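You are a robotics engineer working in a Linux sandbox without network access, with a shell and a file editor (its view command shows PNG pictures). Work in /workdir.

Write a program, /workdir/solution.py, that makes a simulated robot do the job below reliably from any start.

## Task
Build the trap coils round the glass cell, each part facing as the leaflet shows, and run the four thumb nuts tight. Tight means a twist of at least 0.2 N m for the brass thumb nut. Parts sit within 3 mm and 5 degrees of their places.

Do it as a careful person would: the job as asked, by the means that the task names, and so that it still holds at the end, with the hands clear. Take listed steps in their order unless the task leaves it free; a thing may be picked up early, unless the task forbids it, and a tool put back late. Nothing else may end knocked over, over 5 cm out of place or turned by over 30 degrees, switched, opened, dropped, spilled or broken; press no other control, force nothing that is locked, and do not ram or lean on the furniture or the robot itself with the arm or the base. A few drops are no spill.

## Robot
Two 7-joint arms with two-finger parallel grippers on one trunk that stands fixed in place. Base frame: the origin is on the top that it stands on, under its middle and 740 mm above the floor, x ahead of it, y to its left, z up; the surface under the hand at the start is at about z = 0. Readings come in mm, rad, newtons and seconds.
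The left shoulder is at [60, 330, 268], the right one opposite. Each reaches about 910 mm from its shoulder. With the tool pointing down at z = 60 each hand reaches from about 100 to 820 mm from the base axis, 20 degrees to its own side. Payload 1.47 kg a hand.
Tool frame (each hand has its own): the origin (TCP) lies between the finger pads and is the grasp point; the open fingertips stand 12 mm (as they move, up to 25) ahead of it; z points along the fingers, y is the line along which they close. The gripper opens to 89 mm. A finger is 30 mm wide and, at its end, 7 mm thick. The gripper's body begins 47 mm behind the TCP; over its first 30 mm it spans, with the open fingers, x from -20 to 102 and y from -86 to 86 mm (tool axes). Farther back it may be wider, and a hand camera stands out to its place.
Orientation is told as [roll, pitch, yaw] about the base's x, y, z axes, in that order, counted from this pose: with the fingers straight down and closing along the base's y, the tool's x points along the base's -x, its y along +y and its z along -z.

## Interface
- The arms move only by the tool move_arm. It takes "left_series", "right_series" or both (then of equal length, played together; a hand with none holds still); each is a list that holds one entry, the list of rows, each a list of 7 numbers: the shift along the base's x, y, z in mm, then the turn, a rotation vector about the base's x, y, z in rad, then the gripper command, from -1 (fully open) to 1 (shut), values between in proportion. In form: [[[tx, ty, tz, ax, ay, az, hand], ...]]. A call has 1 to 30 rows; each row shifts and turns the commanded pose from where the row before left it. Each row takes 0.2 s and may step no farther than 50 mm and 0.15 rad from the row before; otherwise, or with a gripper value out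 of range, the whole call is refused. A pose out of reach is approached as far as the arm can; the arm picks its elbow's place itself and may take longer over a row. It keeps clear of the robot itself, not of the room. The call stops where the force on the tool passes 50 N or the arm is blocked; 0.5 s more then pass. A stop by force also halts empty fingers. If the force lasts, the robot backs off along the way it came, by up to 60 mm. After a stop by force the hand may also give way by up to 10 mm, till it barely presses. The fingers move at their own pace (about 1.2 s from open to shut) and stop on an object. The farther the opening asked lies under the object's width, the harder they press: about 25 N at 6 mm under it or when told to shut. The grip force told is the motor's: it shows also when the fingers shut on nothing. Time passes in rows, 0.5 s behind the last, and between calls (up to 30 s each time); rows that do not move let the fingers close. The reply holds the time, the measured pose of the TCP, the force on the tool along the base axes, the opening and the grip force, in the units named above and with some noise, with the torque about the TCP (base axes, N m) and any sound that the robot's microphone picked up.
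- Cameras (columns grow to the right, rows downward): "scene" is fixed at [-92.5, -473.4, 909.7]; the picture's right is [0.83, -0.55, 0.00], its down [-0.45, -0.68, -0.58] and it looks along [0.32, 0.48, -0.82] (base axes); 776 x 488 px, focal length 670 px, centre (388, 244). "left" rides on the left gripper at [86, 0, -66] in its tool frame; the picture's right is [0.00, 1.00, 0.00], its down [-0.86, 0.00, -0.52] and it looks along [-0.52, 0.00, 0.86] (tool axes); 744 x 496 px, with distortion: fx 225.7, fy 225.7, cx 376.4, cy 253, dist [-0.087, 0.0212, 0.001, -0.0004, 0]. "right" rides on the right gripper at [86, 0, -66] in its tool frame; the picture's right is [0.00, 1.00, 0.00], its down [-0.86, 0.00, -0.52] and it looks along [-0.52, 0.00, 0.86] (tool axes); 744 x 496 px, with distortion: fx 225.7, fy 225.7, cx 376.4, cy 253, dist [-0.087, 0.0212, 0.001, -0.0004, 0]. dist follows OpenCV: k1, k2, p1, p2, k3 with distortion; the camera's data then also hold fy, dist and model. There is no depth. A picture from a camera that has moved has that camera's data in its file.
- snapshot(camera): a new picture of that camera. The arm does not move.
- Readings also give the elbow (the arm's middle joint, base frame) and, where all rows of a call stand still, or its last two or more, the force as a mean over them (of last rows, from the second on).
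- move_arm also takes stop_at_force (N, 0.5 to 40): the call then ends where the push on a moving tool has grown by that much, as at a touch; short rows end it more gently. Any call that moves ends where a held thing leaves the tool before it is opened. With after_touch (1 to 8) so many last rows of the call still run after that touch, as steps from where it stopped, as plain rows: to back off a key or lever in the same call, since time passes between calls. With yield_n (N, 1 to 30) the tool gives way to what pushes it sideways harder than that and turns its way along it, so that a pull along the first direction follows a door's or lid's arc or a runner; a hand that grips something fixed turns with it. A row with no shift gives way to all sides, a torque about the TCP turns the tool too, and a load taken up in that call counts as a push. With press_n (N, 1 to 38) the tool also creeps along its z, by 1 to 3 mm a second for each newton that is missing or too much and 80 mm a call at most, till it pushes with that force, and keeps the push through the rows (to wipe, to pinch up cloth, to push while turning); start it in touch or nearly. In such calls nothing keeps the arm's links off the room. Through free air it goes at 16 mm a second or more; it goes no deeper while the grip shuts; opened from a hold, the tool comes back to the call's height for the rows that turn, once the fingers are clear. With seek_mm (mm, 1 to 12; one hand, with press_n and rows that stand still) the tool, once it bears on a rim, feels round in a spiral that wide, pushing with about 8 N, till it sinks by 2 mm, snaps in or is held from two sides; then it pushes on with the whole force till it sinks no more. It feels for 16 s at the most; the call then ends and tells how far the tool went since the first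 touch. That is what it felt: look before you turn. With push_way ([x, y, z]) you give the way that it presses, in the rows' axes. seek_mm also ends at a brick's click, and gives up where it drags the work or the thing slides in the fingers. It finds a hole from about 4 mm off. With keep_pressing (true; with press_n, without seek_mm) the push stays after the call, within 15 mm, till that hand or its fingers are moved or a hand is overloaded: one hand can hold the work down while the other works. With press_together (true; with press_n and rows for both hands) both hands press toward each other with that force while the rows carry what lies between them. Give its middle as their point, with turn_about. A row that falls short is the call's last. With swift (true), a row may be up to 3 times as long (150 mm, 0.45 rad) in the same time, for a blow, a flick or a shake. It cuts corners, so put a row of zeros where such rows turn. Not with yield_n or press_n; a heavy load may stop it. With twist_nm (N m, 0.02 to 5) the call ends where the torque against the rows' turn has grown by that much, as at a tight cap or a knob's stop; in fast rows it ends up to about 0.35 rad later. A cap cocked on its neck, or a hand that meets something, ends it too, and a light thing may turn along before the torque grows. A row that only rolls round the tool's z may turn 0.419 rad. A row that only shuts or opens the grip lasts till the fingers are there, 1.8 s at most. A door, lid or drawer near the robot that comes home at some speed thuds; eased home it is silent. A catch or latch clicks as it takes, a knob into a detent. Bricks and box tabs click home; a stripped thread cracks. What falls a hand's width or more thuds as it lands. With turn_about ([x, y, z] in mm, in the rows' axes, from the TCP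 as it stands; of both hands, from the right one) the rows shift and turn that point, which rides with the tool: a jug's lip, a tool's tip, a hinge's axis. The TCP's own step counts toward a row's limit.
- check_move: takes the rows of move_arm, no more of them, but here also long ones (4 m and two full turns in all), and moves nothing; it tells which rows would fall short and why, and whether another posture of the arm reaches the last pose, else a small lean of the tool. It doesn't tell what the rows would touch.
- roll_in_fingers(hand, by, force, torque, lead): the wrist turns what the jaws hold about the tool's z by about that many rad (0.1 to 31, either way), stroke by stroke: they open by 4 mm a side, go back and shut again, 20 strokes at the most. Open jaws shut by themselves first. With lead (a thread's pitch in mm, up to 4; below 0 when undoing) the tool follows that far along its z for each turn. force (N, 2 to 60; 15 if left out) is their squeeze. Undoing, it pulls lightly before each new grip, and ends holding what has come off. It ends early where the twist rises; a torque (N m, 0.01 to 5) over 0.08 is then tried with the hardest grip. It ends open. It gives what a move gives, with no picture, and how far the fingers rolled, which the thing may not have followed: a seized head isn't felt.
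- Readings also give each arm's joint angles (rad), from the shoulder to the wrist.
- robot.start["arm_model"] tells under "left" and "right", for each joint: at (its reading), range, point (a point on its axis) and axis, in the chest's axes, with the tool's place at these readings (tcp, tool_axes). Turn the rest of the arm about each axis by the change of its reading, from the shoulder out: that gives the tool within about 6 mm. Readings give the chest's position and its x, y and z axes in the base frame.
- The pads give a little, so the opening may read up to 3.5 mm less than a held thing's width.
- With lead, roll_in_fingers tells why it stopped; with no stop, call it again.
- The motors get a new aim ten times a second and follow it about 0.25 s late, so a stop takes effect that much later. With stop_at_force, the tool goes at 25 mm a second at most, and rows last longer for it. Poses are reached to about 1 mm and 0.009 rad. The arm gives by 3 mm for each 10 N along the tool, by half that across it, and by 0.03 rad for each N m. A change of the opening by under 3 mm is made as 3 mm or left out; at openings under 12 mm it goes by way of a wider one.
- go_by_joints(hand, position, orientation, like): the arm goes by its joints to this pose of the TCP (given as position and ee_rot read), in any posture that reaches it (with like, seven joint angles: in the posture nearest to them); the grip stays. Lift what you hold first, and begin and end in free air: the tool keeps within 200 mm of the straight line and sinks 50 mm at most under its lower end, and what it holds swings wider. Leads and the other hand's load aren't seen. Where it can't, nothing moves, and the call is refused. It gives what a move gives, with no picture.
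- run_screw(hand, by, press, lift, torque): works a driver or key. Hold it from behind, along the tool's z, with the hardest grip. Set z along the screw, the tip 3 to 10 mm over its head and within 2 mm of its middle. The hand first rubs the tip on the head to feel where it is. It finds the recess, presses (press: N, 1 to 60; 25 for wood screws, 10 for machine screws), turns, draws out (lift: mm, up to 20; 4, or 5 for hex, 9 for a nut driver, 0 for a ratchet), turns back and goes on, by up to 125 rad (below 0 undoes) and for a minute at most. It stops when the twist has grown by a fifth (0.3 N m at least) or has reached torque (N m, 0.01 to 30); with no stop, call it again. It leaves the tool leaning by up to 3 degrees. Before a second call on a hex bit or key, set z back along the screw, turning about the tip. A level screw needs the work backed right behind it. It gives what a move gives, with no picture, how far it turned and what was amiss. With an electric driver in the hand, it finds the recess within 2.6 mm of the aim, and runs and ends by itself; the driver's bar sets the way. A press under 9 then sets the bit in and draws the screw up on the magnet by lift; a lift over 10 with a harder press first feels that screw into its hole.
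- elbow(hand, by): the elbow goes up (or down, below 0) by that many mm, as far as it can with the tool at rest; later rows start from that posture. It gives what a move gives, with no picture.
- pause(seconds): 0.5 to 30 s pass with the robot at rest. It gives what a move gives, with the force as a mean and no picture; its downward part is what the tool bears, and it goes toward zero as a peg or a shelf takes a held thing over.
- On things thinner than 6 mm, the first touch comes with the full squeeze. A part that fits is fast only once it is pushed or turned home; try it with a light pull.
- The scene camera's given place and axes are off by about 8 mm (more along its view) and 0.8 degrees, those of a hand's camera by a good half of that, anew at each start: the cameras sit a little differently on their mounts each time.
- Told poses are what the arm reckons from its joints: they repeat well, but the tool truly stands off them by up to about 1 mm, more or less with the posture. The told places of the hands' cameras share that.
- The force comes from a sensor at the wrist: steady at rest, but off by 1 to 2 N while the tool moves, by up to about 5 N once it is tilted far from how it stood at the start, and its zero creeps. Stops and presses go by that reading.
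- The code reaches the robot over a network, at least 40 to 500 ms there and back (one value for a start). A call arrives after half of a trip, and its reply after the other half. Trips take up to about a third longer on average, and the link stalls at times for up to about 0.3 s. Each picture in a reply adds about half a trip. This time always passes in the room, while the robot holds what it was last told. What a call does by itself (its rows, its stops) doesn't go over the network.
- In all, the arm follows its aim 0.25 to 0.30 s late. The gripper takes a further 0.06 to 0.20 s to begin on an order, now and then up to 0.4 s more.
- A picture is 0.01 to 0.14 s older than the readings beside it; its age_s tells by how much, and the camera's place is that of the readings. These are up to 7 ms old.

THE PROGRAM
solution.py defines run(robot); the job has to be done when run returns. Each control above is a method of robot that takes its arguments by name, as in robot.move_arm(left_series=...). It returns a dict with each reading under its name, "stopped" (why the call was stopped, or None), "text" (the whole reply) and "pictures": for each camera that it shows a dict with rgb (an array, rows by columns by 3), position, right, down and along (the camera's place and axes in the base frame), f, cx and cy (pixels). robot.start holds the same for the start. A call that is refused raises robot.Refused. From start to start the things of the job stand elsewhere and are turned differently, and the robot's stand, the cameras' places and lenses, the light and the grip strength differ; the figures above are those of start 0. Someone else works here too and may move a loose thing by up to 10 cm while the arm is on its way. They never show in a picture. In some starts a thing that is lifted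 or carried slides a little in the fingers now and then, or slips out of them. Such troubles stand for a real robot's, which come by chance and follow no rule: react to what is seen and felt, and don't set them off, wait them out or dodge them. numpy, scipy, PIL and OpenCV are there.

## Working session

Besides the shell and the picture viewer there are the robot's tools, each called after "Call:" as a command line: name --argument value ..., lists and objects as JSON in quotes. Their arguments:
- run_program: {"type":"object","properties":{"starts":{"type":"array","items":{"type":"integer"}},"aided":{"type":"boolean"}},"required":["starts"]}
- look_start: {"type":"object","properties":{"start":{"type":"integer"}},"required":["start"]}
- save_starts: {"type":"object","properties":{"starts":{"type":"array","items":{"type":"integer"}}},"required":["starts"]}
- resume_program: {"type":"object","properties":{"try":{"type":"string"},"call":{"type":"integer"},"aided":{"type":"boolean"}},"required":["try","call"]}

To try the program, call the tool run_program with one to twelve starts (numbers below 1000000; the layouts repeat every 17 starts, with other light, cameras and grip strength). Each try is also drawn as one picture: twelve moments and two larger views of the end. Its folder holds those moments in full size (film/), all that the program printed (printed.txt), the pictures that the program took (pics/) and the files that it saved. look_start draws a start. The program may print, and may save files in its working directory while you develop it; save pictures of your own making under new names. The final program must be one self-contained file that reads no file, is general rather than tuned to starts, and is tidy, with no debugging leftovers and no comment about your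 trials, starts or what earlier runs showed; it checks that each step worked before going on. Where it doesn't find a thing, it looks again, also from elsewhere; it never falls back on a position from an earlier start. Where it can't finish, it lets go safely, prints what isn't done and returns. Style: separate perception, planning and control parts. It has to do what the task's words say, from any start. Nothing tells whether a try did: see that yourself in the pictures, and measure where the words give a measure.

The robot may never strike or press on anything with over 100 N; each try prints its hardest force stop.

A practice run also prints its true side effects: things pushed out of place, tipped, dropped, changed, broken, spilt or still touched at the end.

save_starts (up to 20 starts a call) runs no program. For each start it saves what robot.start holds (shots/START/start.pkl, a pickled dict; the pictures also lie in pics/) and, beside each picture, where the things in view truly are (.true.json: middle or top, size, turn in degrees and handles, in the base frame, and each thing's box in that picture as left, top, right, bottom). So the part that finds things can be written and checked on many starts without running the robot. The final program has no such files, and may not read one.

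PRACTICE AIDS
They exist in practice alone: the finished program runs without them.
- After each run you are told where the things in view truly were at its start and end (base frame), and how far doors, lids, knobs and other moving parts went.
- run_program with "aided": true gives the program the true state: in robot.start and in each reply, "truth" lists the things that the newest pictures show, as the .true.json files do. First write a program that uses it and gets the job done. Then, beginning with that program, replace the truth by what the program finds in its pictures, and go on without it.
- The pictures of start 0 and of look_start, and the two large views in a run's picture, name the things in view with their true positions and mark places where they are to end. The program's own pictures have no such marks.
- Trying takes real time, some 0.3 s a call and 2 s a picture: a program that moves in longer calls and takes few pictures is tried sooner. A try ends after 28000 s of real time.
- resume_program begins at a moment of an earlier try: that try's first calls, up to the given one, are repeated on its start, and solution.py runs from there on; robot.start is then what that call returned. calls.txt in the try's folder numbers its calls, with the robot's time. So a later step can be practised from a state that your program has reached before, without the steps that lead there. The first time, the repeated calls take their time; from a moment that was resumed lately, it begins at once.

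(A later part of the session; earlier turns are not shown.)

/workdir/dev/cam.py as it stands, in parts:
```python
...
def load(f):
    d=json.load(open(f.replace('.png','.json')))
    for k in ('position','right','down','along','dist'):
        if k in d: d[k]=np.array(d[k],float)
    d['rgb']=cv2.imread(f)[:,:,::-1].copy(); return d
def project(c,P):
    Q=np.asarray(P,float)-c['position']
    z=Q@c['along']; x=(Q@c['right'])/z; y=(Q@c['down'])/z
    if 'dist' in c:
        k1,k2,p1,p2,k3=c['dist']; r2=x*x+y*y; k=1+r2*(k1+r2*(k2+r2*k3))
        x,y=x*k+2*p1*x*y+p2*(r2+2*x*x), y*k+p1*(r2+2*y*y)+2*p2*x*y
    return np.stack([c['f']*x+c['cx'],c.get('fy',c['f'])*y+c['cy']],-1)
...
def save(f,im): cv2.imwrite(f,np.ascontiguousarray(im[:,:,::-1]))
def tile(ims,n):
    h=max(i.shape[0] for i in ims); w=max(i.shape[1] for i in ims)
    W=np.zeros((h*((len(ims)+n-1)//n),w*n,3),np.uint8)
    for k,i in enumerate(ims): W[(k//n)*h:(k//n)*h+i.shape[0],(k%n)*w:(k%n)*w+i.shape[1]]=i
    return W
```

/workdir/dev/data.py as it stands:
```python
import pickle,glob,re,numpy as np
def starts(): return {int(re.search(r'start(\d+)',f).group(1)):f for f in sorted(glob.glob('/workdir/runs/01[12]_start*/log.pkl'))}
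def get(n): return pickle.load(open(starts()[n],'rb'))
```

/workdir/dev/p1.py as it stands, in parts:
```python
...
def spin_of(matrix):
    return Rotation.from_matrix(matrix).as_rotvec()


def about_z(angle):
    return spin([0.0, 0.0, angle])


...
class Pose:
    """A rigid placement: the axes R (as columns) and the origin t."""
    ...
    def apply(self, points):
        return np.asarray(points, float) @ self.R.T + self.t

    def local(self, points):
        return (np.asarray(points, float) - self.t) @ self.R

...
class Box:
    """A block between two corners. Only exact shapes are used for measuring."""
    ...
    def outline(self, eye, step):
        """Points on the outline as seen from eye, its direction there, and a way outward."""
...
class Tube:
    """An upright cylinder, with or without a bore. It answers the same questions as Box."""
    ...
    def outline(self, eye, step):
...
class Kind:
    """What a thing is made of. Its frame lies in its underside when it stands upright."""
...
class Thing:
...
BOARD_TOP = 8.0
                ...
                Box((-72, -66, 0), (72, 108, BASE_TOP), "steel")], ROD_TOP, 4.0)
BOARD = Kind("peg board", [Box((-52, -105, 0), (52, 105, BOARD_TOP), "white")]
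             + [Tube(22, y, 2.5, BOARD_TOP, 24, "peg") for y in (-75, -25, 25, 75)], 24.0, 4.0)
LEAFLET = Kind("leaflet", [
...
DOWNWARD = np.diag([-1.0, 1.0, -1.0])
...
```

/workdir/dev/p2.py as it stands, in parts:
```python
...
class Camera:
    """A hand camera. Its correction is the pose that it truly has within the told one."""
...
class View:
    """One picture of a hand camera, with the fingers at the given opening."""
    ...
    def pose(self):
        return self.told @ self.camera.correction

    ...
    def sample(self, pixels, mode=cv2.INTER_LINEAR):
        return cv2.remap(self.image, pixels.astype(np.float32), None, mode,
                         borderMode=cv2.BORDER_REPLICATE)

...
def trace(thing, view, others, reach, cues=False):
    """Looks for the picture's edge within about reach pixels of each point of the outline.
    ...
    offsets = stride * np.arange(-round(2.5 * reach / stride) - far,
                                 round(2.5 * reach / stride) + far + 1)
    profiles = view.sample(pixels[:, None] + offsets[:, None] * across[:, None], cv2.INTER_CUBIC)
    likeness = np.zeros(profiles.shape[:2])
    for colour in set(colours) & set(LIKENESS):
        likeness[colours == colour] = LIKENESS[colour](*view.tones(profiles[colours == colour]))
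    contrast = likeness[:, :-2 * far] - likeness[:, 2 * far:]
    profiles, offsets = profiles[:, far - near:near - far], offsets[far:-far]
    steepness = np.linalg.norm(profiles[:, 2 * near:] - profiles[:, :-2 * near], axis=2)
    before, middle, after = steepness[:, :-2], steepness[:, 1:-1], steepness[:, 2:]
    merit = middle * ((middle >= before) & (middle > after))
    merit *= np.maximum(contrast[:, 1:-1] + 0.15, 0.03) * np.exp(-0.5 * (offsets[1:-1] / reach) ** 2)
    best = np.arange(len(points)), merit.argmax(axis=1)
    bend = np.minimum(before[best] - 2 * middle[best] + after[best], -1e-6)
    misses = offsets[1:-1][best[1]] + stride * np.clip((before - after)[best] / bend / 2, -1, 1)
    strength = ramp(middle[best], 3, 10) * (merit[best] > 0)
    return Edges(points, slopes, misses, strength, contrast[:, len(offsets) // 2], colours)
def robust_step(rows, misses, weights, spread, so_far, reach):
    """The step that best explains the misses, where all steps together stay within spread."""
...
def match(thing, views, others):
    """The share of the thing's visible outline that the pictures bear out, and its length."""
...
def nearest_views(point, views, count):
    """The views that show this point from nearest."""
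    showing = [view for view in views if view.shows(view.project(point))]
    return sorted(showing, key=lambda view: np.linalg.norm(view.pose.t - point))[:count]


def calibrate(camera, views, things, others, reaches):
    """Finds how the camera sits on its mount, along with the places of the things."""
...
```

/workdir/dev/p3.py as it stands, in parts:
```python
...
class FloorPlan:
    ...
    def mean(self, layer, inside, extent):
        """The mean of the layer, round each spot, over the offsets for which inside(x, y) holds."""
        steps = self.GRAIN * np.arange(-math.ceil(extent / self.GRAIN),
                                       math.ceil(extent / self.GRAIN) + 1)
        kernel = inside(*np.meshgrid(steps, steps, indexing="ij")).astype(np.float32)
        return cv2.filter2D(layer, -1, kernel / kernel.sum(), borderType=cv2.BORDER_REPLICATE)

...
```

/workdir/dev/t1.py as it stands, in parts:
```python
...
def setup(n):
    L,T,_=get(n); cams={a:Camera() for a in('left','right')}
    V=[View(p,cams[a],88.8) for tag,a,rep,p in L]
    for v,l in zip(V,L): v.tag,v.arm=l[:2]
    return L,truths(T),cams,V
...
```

```bash
cd /workdir/dev && cat > t2.py <<'E'
from t1 import *
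from cam import save,tile
def cal(n):
    L,TT,cams,V=setup(n)
    for a,(t,R) in pickle.load(open(f'/tmp/cal{n}.pkl','rb')).items(): cams[a].correction=Pose(t,R)
    return L,TT,cams,V
def overlay(v,things,centre,half=60,k=4,others=()):
    u=v.project(centre); im=cv2.warpAffine(np.clip(v.image,0,255).astype(np.uint8),np.array([[k,0,k*(half-u[0])],[0,k,k*(half-u[1])]]),(2*half*k,2*half*k),flags=cv2.INTER_CUBIC)
    for t in things:
        P,_,_=outline(t,v,others,False)
        for p in v.project(P): cv2.circle(im,(int(round(k*(p[0]-u[0]+half))),int(round(k*(p[1]-u[1]+half)))),1,(0,255,0),-1)
    return im
if __name__=='__main__':
    ims=[]
    for n in (6,11,2):
        L,TT,cams,V=cal(n); b=[t for t in TT if t.kind is BOARD][0]; fit(b,V,[],ON_LEVEL)
        x,y=np.meshgrid(np.arange(-60,60,.5),np.arange(-110,110,.5))
        for z in (10,22):
            P=b.pose.apply(np.stack([x,y,z+0*x],-1)); vs=nearest_views(b.middle,V,5)
            im=np.mean([v.sample(v.project(P)) for v in vs],0); ims.append(im.astype(np.uint8))
            g=cv2.GaussianBlur(im.mean(2),(0,0),3); g=g-cv2.GaussianBlur(g,(0,0),10); g[(abs(x)>45)|(abs(y)>98)]=0
            o=[]
            for i in range(5):
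                k=np.unravel_index(g.argmin(),g.shape); o.append((x[k],y[k])); g[np.hypot(x-x[k],y-y[k])<15]=0
            print(n,z,np.array(o).tolist())
    save('/workdir/pics/t.png',tile(ims,6))
E
python3 t2.py
```

```text
6 10 [[24.5, -77.5], [24.5, 78.5], [24.5, -25.5], [24.5, 26.5], [-19.5, 40.5]]
6 22 [[21.0, -75.5], [21.0, 77.0], [21.0, -24.5], [21.0, 26.0], [-35.0, 40.0]]
11 10 [[-2.0, -59.5], [26.0, 78.5], [25.5, -77.5], [25.5, -25.5], [25.5, 26.0]]
11 22 [[-4.5, -57.5], [22.0, -76.0], [22.0, 76.5], [22.0, -25.5], [22.5, 25.5]]
2 10 [[25.0, 78.5], [24.5, 26.5], [-20.0, -32.0], [24.5, -25.5], [-37.0, 23.5]]
2 22 [[-14.0, -37.0], [-21.5, 25.0], [-41.0, 22.5], [20.0, 77.0], [20.5, 26.5]]
```

View /workdir/pics/t.png

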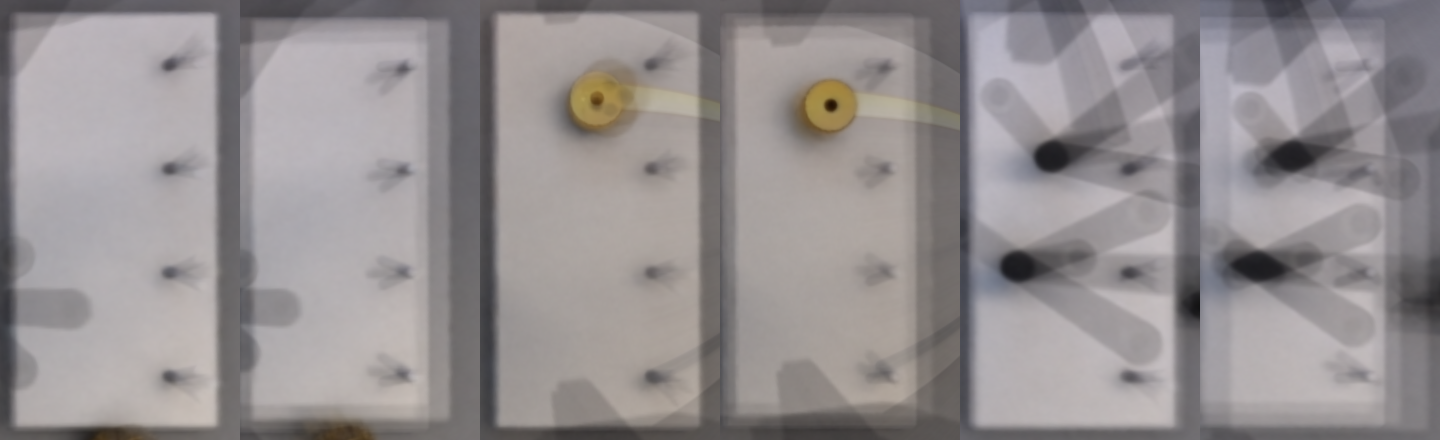

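```bash
cd /workdir/dev && python3 - <<'E'
import re
s=open('p1.py').read()
s=s.replace('''BOARD = Kind("peg board", [Box((-52, -105, 0), (52, 105, BOARD_TOP), "white")]
             + [Tube(22, y, 2.5, BOARD_TOP, 24, "peg") for y in (-75, -25, 25, 75)], 24.0, 4.0)''','''BOARD = Kind("peg board", [Box((-52, -105, BOARD_TOP - 0.5), (52, 105, BOARD_TOP), "white")]
             + [Tube(25, y, 2.0, BOARD_TOP, 24, "peg", exact=False) for y in (-78, -26, 26, 78)],
             24.0, 4.0)''')
open('p1.py','w').write(s)
E
cat > t3.py <<'E'
from t2 import *
cams={a:Camera() for a in('left','right')}
for a,(t,R) in pickle.load(open('/tmp/cal4.pkl','rb')).items(): cams[a].correction=Pose(t,R)
LL=[l for r in ('007','008','009','010') for l in pickle.load(open(f'../runs/{r}_start4/log.pkl','rb'))]
def tool(l): return Pose(l[2][l[1]+'_position'],Rotation.from_euler('xyz',l[2][l[1]+'_ee_rot']).as_matrix()@DOWNWARD)
if __name__=='__main__':
    for i,l in enumerate(LL): print(i,l[0],l[1],tool(l).t,l[2][l[1]+'_gripper_width'],end=' | ')
E
python3 t3.py
```

```text
0 grip left [377.6 339.5  26. ] 30.4 | 1 up left [377.1 339.4 200.6] 30.4 | 2 hover left [336.4  96.2 143.2] 30.4 | 3 seat left [336.3  95.7  46.8] 30.4 | 4 out left [336.6  96.4 200.7] 41.2 | 5 grip right [249.5 -94.9  25.1] 30.4 | 6 up right [248.9 -95.1 198.8] 30.4 | 7 hover right [337.8  95.6 141.8] 30.4 | 8 seat right [337.7  96.1  54. ] 30.4 | 9 out right [337.7  95.9 199.7] 41.2 | 10 grip left [212.8 462.8  36.8] 30.0 | 11 up left [212.7 463.  199.9] 30.0 | 12 hover left [438.3  97.1  93.6] 30.0 | 13 seat left [438.6  97.2  90.7] 30.0 | 14 out left [437.   97.1 200.4] 44.4 | 15 above right [ 399.5 -294.6   95.8] 36.0 | 16 up right [ 399.5 -294.2  200. ] 14.8 | 17 above right [ 399.4 -295.    95.8] 36.0 | 18 up right [ 399.8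 -294.8  199.8] 14.8 | 19 hover right [404.6 136.1 180.3] 14.8 | 20 above right [ 184.9 -172.8   88. ] 36.0 | 21 up right [ 183.5 -173.5  199.9] 16.0 | 22 hover right [324.2 135.7 180.6] 16.0 | 23 above right [ 250.7 -335.4   88. ] 35.6 | 24 up right [ 250.2 -335.   199.3] 14.8 | 25 hover right [404.5  55.8 180. ] 14.8 | 26 above right [ 448.3 -352.1   88.5] 36.0 | 27 up right [ 447.3 -352.4  198.8] 16.0 | 28 hover right [324.9  55.8 179.1] 16.0 | 29 grip right [413.7 -55.9  26.4] 30.8 | 30 up right [413.7 -56.3 199.4] 30.8 | 31 hover right [337.4  95.8 143.7] 30.8 | 32 seat right [337.5  95.8 104.2] 30.8 | 33 out right [337.1  95.4 200.2] 41.2 | 34 grip left [239.1 253.4  25.3] 30.4 | 35 up left [239.  253.1 199.6] 30.4 | 36 hover left [336.6  96.7 142.2] 30.4 | 37 seat left [336.5  96.1 122. ] 30.4 | 38 out left [336.4  96.8 200.3] 41.2 | 39 above right [ 238.8 -204.4   44.4] 44.4 | 40 up right [ 237.8 -204.4  199.5] 25.2 | 41 hover right [324.6  55.6 145.8] 25.2 | 42 on right [324.7  56.2 139.7] 25.2 | 43 roll right [324.5  56.1 139.3] 38.4 | 44 roll right [324.6  56.1 137.9] 38.4 | 45 roll right [324.8  56.2 136.4] 38.4 | 46 roll right [324.4  56.3 136.3] 38.4 | 47 roll right [324.8  56.1 136.1] 38.8 | 
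```

```bash
cd /workdir/dev && cat > t4.py <<'E'
from t3 import *
S=Thing(STAND,Pose((363.94,96.75,0),about_z(math.radians(-89.73))))
ims=[]
for i,kind,off,yaw in ((2,PLATE,(0,27,26),0),(7,RED_COIL,(0,27,26),0),(12,CELL,(0,0,36.8),90),(19,SPACER,(0,0,63),0),(41,NUT,(0,0,28.8),0),(39,NUT,(0,0,44.4),0)):
    l=LL[i]; v=View(l[3],cams[l[1]],l[2][l[1]+'_gripper_width']); T=tool(l)
    R=S.pose.R if kind in RINGS+(CELL,) else np.eye(3)
    th=Thing(kind,Pose(T.t+R@[0,off[1],-off[2]],R)); p0=th.pose
    fit(th,[v],[S] if i!=39 else [],(3,3,1,.02,.02,.05),(4,2.5,1.5,1,1))
    st=Thing(STAND,S.pose); fit(st,[v],[th],(2,2,1,0,0,.02),(2,1.5,1,1))
    print(i,kind.name,'moved',th.pose.t-p0.t,np.degrees(spin_of(th.pose.R@p0.R.T)),match(th,[v],[S]),'stand',st.pose.t-S.pose.t,np.degrees(spin_of(st.pose.R@S.pose.R.T)),match(st,[v],[th]))
    v.image=v.image+(v.free==0)[...,None]*np.float32([40,0,40])
    ims.append(overlay(v,[th,st],T.apply((0,0,30)),125,3,[th,st]))
save('/workdir/pics/t.png',tile(ims,3))
E
python3 t4.py
```

```text
2 copper plate moved [ 0.3   0.89 -0.18] [ 0.25 -0.28 -0.25] (np.float64(0.7433961632104682), 186) stand [ 0.02  0.46 -0.49] [0.   0.   0.01] (np.float64(0.6046929085334951), 274)
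7 red coil moved [-0.57  0.78  0.81] [ 0.16 -0.23 -0.27] (np.float64(0.8342080883791582), 162) stand [-0.35  0.44 -0.95] [0.   0.   0.14] (np.float64(0.5160068616737415), 262)
12 glass cell moved [ 1.49  0.72 -0.6 ] [ 0.07 -0.23  0.08] (np.float64(0.49004090005518597), 208) stand [ 0.12  0.3  -2.54] [0.   0.   0.05] (np.float64(0.6074138236048213), 397)
19 spacer moved [-2.98  1.4  -0.64] [0.11 1.03 0.  ] (np.float64(0.652078964038123), 38) stand [-0.89  0.67 -2.58] [0.   0.   0.03] (np.float64(0.5611558442042336), 435)
41 thumb nut moved [-2.57  0.82 -0.6 ] [ 0.14 -0.86 -0.  ] (np.float64(0.5730797035533437), 40) stand [ 0.71  0.57 -1.76] [0.   0.   0.35] (np.float64(0.22950283904872723), 422)
39 thumb nut moved [-2.26  1.92 -1.09] [ 0.19 -0.66  0.  ] (np.float64(0.6675639824178877), 74) stand [0. 0. 0.] [0. 0. 0.] (np.float64(0.0), 0)
```

View /workdir/pics/t.png

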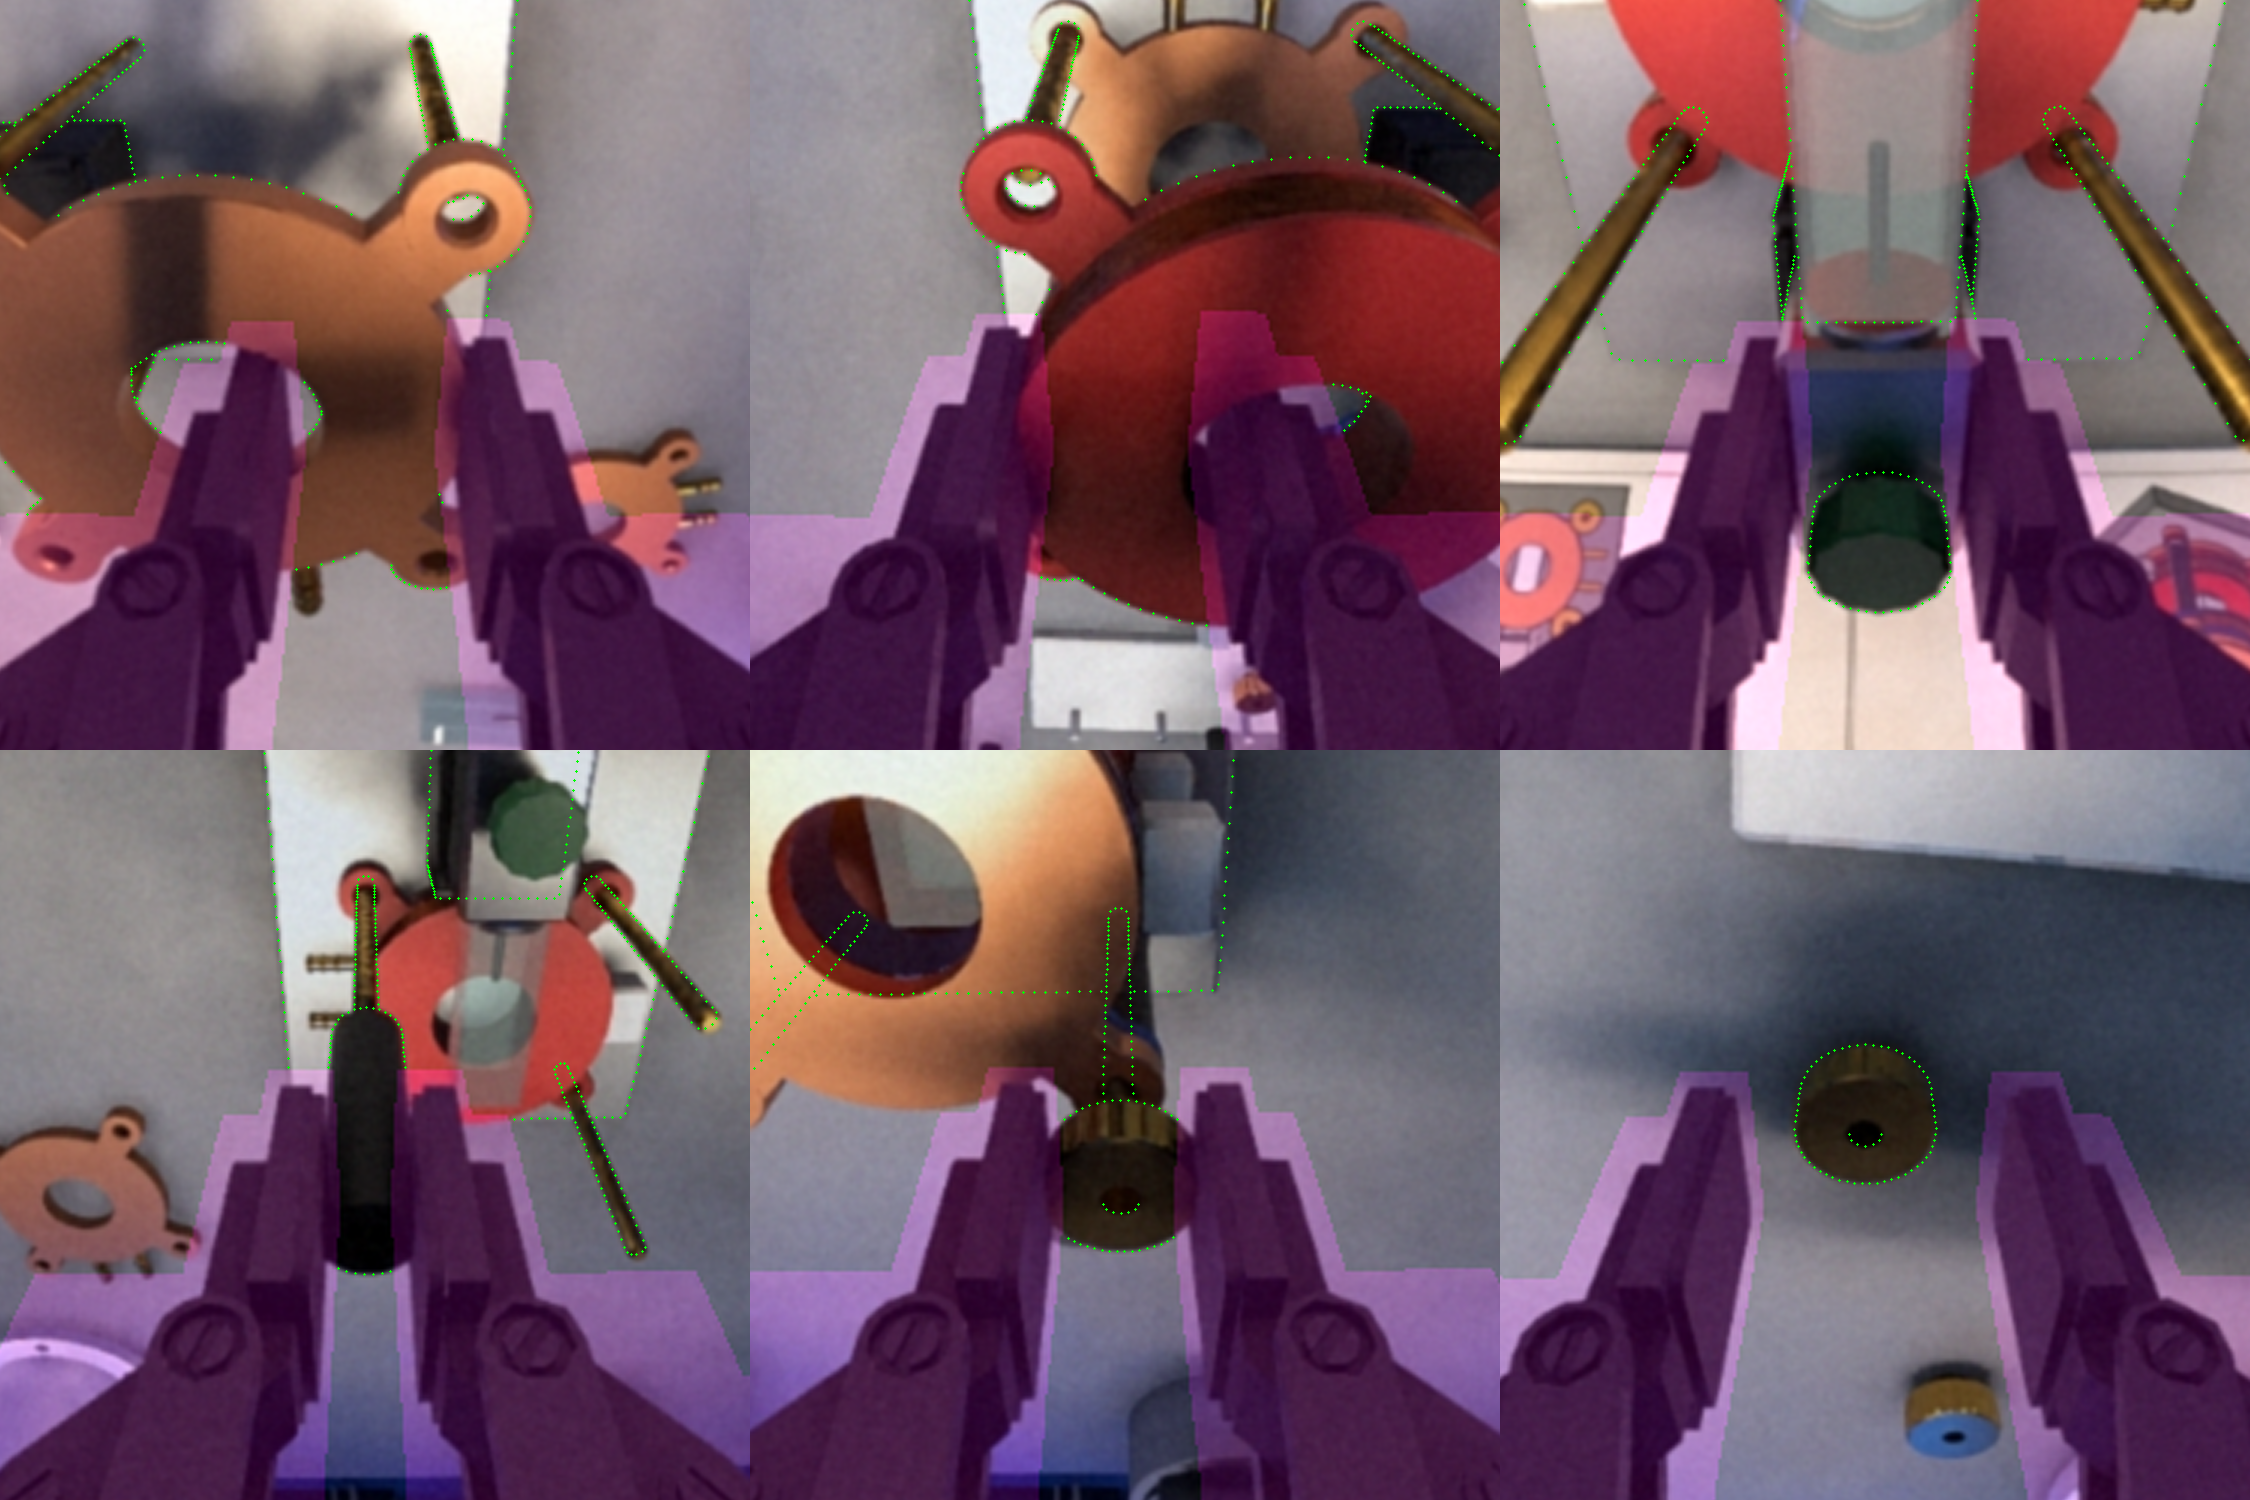

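```bash
cd /workdir/dev && cat > t5.py <<'E'
from t2 import *
def rowsfor(th,views,others,acc):
    for v in views:
        e=trace(th,v,others,1.0)
        if not len(e.points): continue
        P=th.pose.local(e.points); G=e.slopes@th.pose.R
        for si,s in enumerate(th.kind.shapes):
            if not s.exact: continue
            Q=s.pose.local(P); g=G@s.pose.R
            if isinstance(s,Tube):
                r=np.hypot(Q[:,0],Q[:,1]); rad=np.c_[Q[:,:2]/(r[:,None]+1e-9),0*r]; inz=np.abs(Q[:,2])<s.half+1e-3
                o=inz&(abs(r-s.radius)<1e-3); b=inz&(abs(r-s.bore)<1e-3)&(s.bore>0); k=o|b
                c=s.pose.t*[1,1,0]; many=abs(c[0])>30; d=np.sign(c) if many else np.array([0,1.,0])
                A=np.c_[np.sum(g*rad,1)*o,np.sum(g*rad,1)*b,g@d,g[:,2]*(Q[:,2]>s.half-1e-3),g[:,2]*(Q[:,2]<-s.half+1e-3),np.ones(len(r))]
                key=(th.kind.name,'ear/rod' if many else si,'r bore off top bot px')
            else:
                k=(np.abs(Q)<s.half+1e-3).all(1)&((np.abs(np.abs(Q)-s.half)<1e-3).sum(1)>=2)
                on=lambda a,sg:g[:,a]*(Q[:,a]*sg>s.half[a]-1e-3)
                A=np.c_[on(0,1)-on(0,-1),on(1,-1),on(1,1),on(2,1),on(2,-1),np.ones(len(Q))]; key=(th.kind.name,si,'halfx ylo yhi top bot px')
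            acc.setdefault(key,[]).append((A[k],e.misses[k],e.strength[k]))
acc={}; Z=[]
for n in sorted(starts()):
    L,TT,cams,V=cal(n)
    for a,c in cams.items():
        vs=[v for v in V if v.arm==a]; T=[Thing(t.kind,t.pose) for t in TT if t.tilt==0 and t.kind not in(LEAFLET,)]
        for t in T:
            if t.kind in (NUT,SPACER): t.pose.t[2]=8*(t.pose.t[2]>4)
            else: t.pose.t[2]=0
        calibrate(c,vs,[t for t in T if t.kind in RINGS],T,(2,1.5,1,1))
        for t in T:
            w=[v for v in nearest_views(t.middle,vs,10) if np.linalg.norm(v.pose.t-t.middle)<430]
            if len(w)>=3: fit(t,w,T,ON_LEVEL,(2,1,1)); rowsfor(t,w,T,acc)
for key,l in sorted(acc.items(),key=str):
    A,m,w=[np.concatenate(x) for x in zip(*l)]
    sp=np.array([1,1,1,1,1,0.0]); x=robust_step(A,m,w,sp,np.zeros(6),1.0); sp[5]=1; y=robust_step(A,m,w,sp,np.zeros(6),1.0)
    print(key,len(m),x[:5],' with px',y,'mad %.2f'%np.median(np.abs(m-A@x)))
E
python3 t5.py
```

```text
('blue coil', 'ear/rod', 'r bore off top bot px') 8859 [-0.18  0.2   0.08 -0.24  0.09]  with px [-0.06  0.07  0.08 -0.2   0.05 -0.13] mad 0.27
('blue coil', 0, 'r bore off top bot px') 10500 [-0.03 -0.09 -0.    0.09  0.39]  with px [ 0.06 -0.18 -0.    0.12  0.34 -0.1 ] mad 0.19
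('copper plate', 'ear/rod', 'r bore off top bot px') 15131 [-0.31  0.22  0.01  0.05 -0.32]  with px [-0.34  0.25  0.01  0.04 -0.32  0.03] mad 0.29
('copper plate', 0, 'r bore off top bot px') 17203 [ 0.04 -0.14 -0.    0.08  0.21]  with px [ 0.08 -0.17 -0.    0.09  0.2  -0.04] mad 0.24
('glass cell', 0, 'r bore off top bot px') 2046 [-0.09  0.    0.02 -0.3   0.8 ]  with px [ 0.04  0.    0.02 -0.26  0.76 -0.14] mad 0.34
('glass cell', 1, 'halfx ylo yhi top bot px') 4448 [-0.52  0.01 -0.67 -0.69 -0.61]  with px [-0.37 -0.14 -0.51 -0.62 -0.73 -0.17] mad 0.47
('glass cell', 2, 'halfx ylo yhi top bot px') 4947 [-0.23  0.26  0.32 -0.1   0.35]  with px [-0.14  0.18  0.41 -0.07  0.27 -0.12] mad 0.42
('peg board', 0, 'halfx ylo yhi top bot px') 11802 [-0.47  0.42 -0.62 -0.29 -1.04]  with px [-0.15  0.17 -0.26 -0.23 -1.05 -0.27] mad 0.33
('red coil', 'ear/rod', 'r bore off top bot px') 7956 [-0.02 -0.07  0.04 -0.63  0.1 ]  with px [ 0.13 -0.23  0.04 -0.56  0.06 -0.16] mad 0.27
('red coil', 0, 'r bore off top bot px') 9712 [-0.03 -0.21 -0.01 -0.06  0.5 ]  with px [-0.02 -0.22 -0.01 -0.05  0.5  -0.01] mad 0.20
('spacer', 0, 'r bore off top bot px') 14410 [-0.31  0.   -0.   -0.25  0.42]  with px [ 0.    0.   -0.   -0.22  0.21 -0.36] mad 0.20
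('stand', 'ear/rod', 'r bore off top bot px') 29672 [-0.09  0.    0.03 -0.12  0.77]  with px [ 0.11  0.    0.03 -0.11  0.66 -0.23] mad 0.26
('stand', 4, 'halfx ylo yhi top bot px') 8650 [-0.19  0.12  0.13 -0.21  0.89]  with px [ 0.06 -0.14  0.36 -0.13  0.78 -0.28] mad 0.28
('stand', 5, 'halfx ylo yhi top bot px') 19265 [-1.07  1.22 -0.98 -0.01 -2.16]  with px [-0.37  0.5  -0.31  0.16 -2.25 -0.59] mad 0.39
('thumb nut', 0, 'r bore off top bot px') 7287 [-0.12  0.    0.   -0.36  0.5 ]  with px [-0.08  0.    0.01 -0.35  0.48 -0.05] mad 0.27
('thumb nut', 1, 'r bore off top bot px') 247 [-0.05  0.    0.1   0.    0.93]  with px [-0.05  0.    0.1   0.    0.91 -0.01] mad 0.41
('thumb nut', 2, 'r bore off top bot px') 1401 [-0.13  0.   -0.02  0.18  0.  ]  with px [ 0.26  0.   -0.01  0.28  0.   -0.4 ] mad 0.21
```

```bash
cd /workdir/dev && cp p2.py /tmp/p2.bak && sed -i 's/    steepness = np.linalg.norm(profiles/    profiles = np.maximum(profiles,0)**2.2\/(2.2*(profiles.mean()+0)**1.2)\n&/' p2.py && sed -i 's/for n in sorted(starts()):/for n in sorted(starts())[::2]:/' t5.py && python3 t5.py | cut -c1-150; cp /tmp/p2.bak p2.py
```

```text
('blue coil', 'ear/rod', 'r bore off top bot px') 4504 [-0.44  0.7   0.05  0.54 -0.52]  with px [-0.38  0.63  0.05  0.56 -0.54 -0.07] mad 0.34
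('blue coil', 0, 'r bore off top bot px') 5412 [-0.22  0.25  0.    0.66 -0.56]  with px [-0.18  0.2   0.    0.68 -0.59 -0.05] mad 0.22
('copper plate', 'ear/rod', 'r bore off top bot px') 7463 [-0.54  0.64 -0.02  0.59 -1.1 ]  with px [-0.45  0.55 -0.02  0.62 -1.1  -0.09] mad 0.34
('copper plate', 0, 'r bore off top bot px') 8488 [-0.26  0.11  0.01  0.6  -0.44]  with px [-0.11 -0.03  0.01  0.64 -0.49 -0.15] mad 0.27
('glass cell', 0, 'r bore off top bot px') 1113 [ 0.13  0.   -0.   -0.01  1.13]  with px [ 0.07  0.    0.   -0.03  1.17  0.06] mad 0.35
('glass cell', 1, 'halfx ylo yhi top bot px') 2368 [-0.5   0.08 -0.51 -0.22 -0.73]  with px [-0.59  0.16 -0.6  -0.26 -0.66  0.1 ] mad 0.46
('glass cell', 2, 'halfx ylo yhi top bot px') 2527 [-0.37  0.25  0.28  0.19  0.57]  with px [-0.27  0.19  0.38  0.22  0.51 -0.1 ] mad 0.41
('peg board', 0, 'halfx ylo yhi top bot px') 6004 [-0.74  0.36 -1.12 -0.57 -1.04]  with px [ 0.   -0.35 -0.22 -0.45 -0.99 -0.61] mad 0.40
('red coil', 'ear/rod', 'r bore off top bot px') 4414 [-0.3   0.66  0.03  0.31 -1.36]  with px [-0.09  0.44  0.04  0.4  -1.44 -0.22] mad 0.36
('red coil', 0, 'r bore off top bot px') 5292 [-0.16  0.12 -0.02  0.52 -0.67]  with px [-0.08  0.04 -0.02  0.57 -0.73 -0.09] mad 0.22
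('spacer', 0, 'r bore off top bot px') 7784 [ 0.01  0.    0.   -0.21  0.18]  with px [-0.07  0.   -0.   -0.22  0.22  0.09] mad 0.17
('stand', 'ear/rod', 'r bore off top bot px') 15984 [ 0.21  0.   -0.03 -0.11  1.01]  with px [ 0.08  0.   -0.03 -0.11  1.08  0.15] mad 0.20
('stand', 4, 'halfx ylo yhi top bot px') 4547 [ 0.15 -0.32  0.28  0.07  0.94]  with px [-0.08 -0.09  0.06 -0.01  1.04  0.26] mad 0.22
('stand', 5, 'halfx ylo yhi top bot px') 10140 [-1.46  1.57 -1.23  0.45 -2.97]  with px [-0.51  0.64 -0.37  0.58 -3.04 -0.76] mad 0.38
('thumb nut', 0, 'r bore off top bot px') 3590 [ 0.01  0.    0.01 -0.3   0.41]  with px [-0.18  0.    0.01 -0.35  0.46  0.21] mad 0.36
('thumb nut', 1, 'r bore off top bot px') 100 [-0.47  0.    0.16  0.    0.77]  with px [-0.27  0.    0.16  0.    0.57 -0.31] mad 0.62
('thumb nut', 2, 'r bore off top bot px') 685 [ 0.26  0.   -0.01  0.2   0.  ]  with px [ 0.29  0.   -0.01  0.22  0.   -0.04] mad 0.18
```

```bash
cd /workdir/dev && cat > t6.py <<'E'
from t2 import *
ims=[]
for n,idx in ((13,(1,11,12,2)),(16,(11,12,13,14))):
    L,TT,cams,V=cal(n)
    for i in idx:
        v=V[i]; c=(30,0,40) if n==13 else (20,-190,20); u=v.project(np.array(c,float)); k=3; half=90
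        im=overlay(v,[],np.array(c,float),half,k); im=(255*(im/255.)**0.6).astype(np.uint8)
        if n==13:
          for z,col in ((0,(0,255,0)),(100,(255,255,0)),(200,(255,0,0))):
            a=np.arange(0,6.28,.2)
            for p in v.project(np.c_[45*np.cos(a),45*np.sin(a),z+0*a]): cv2.circle(im,(int(k*(p[0]-u[0]+half)),int(k*(p[1]-u[1]+half))),1,col,-1)
        ims.append(im)
save('/workdir/pics/t.png',tile(ims,4))
E
python3 t6.py
```

```text
(no output)
```

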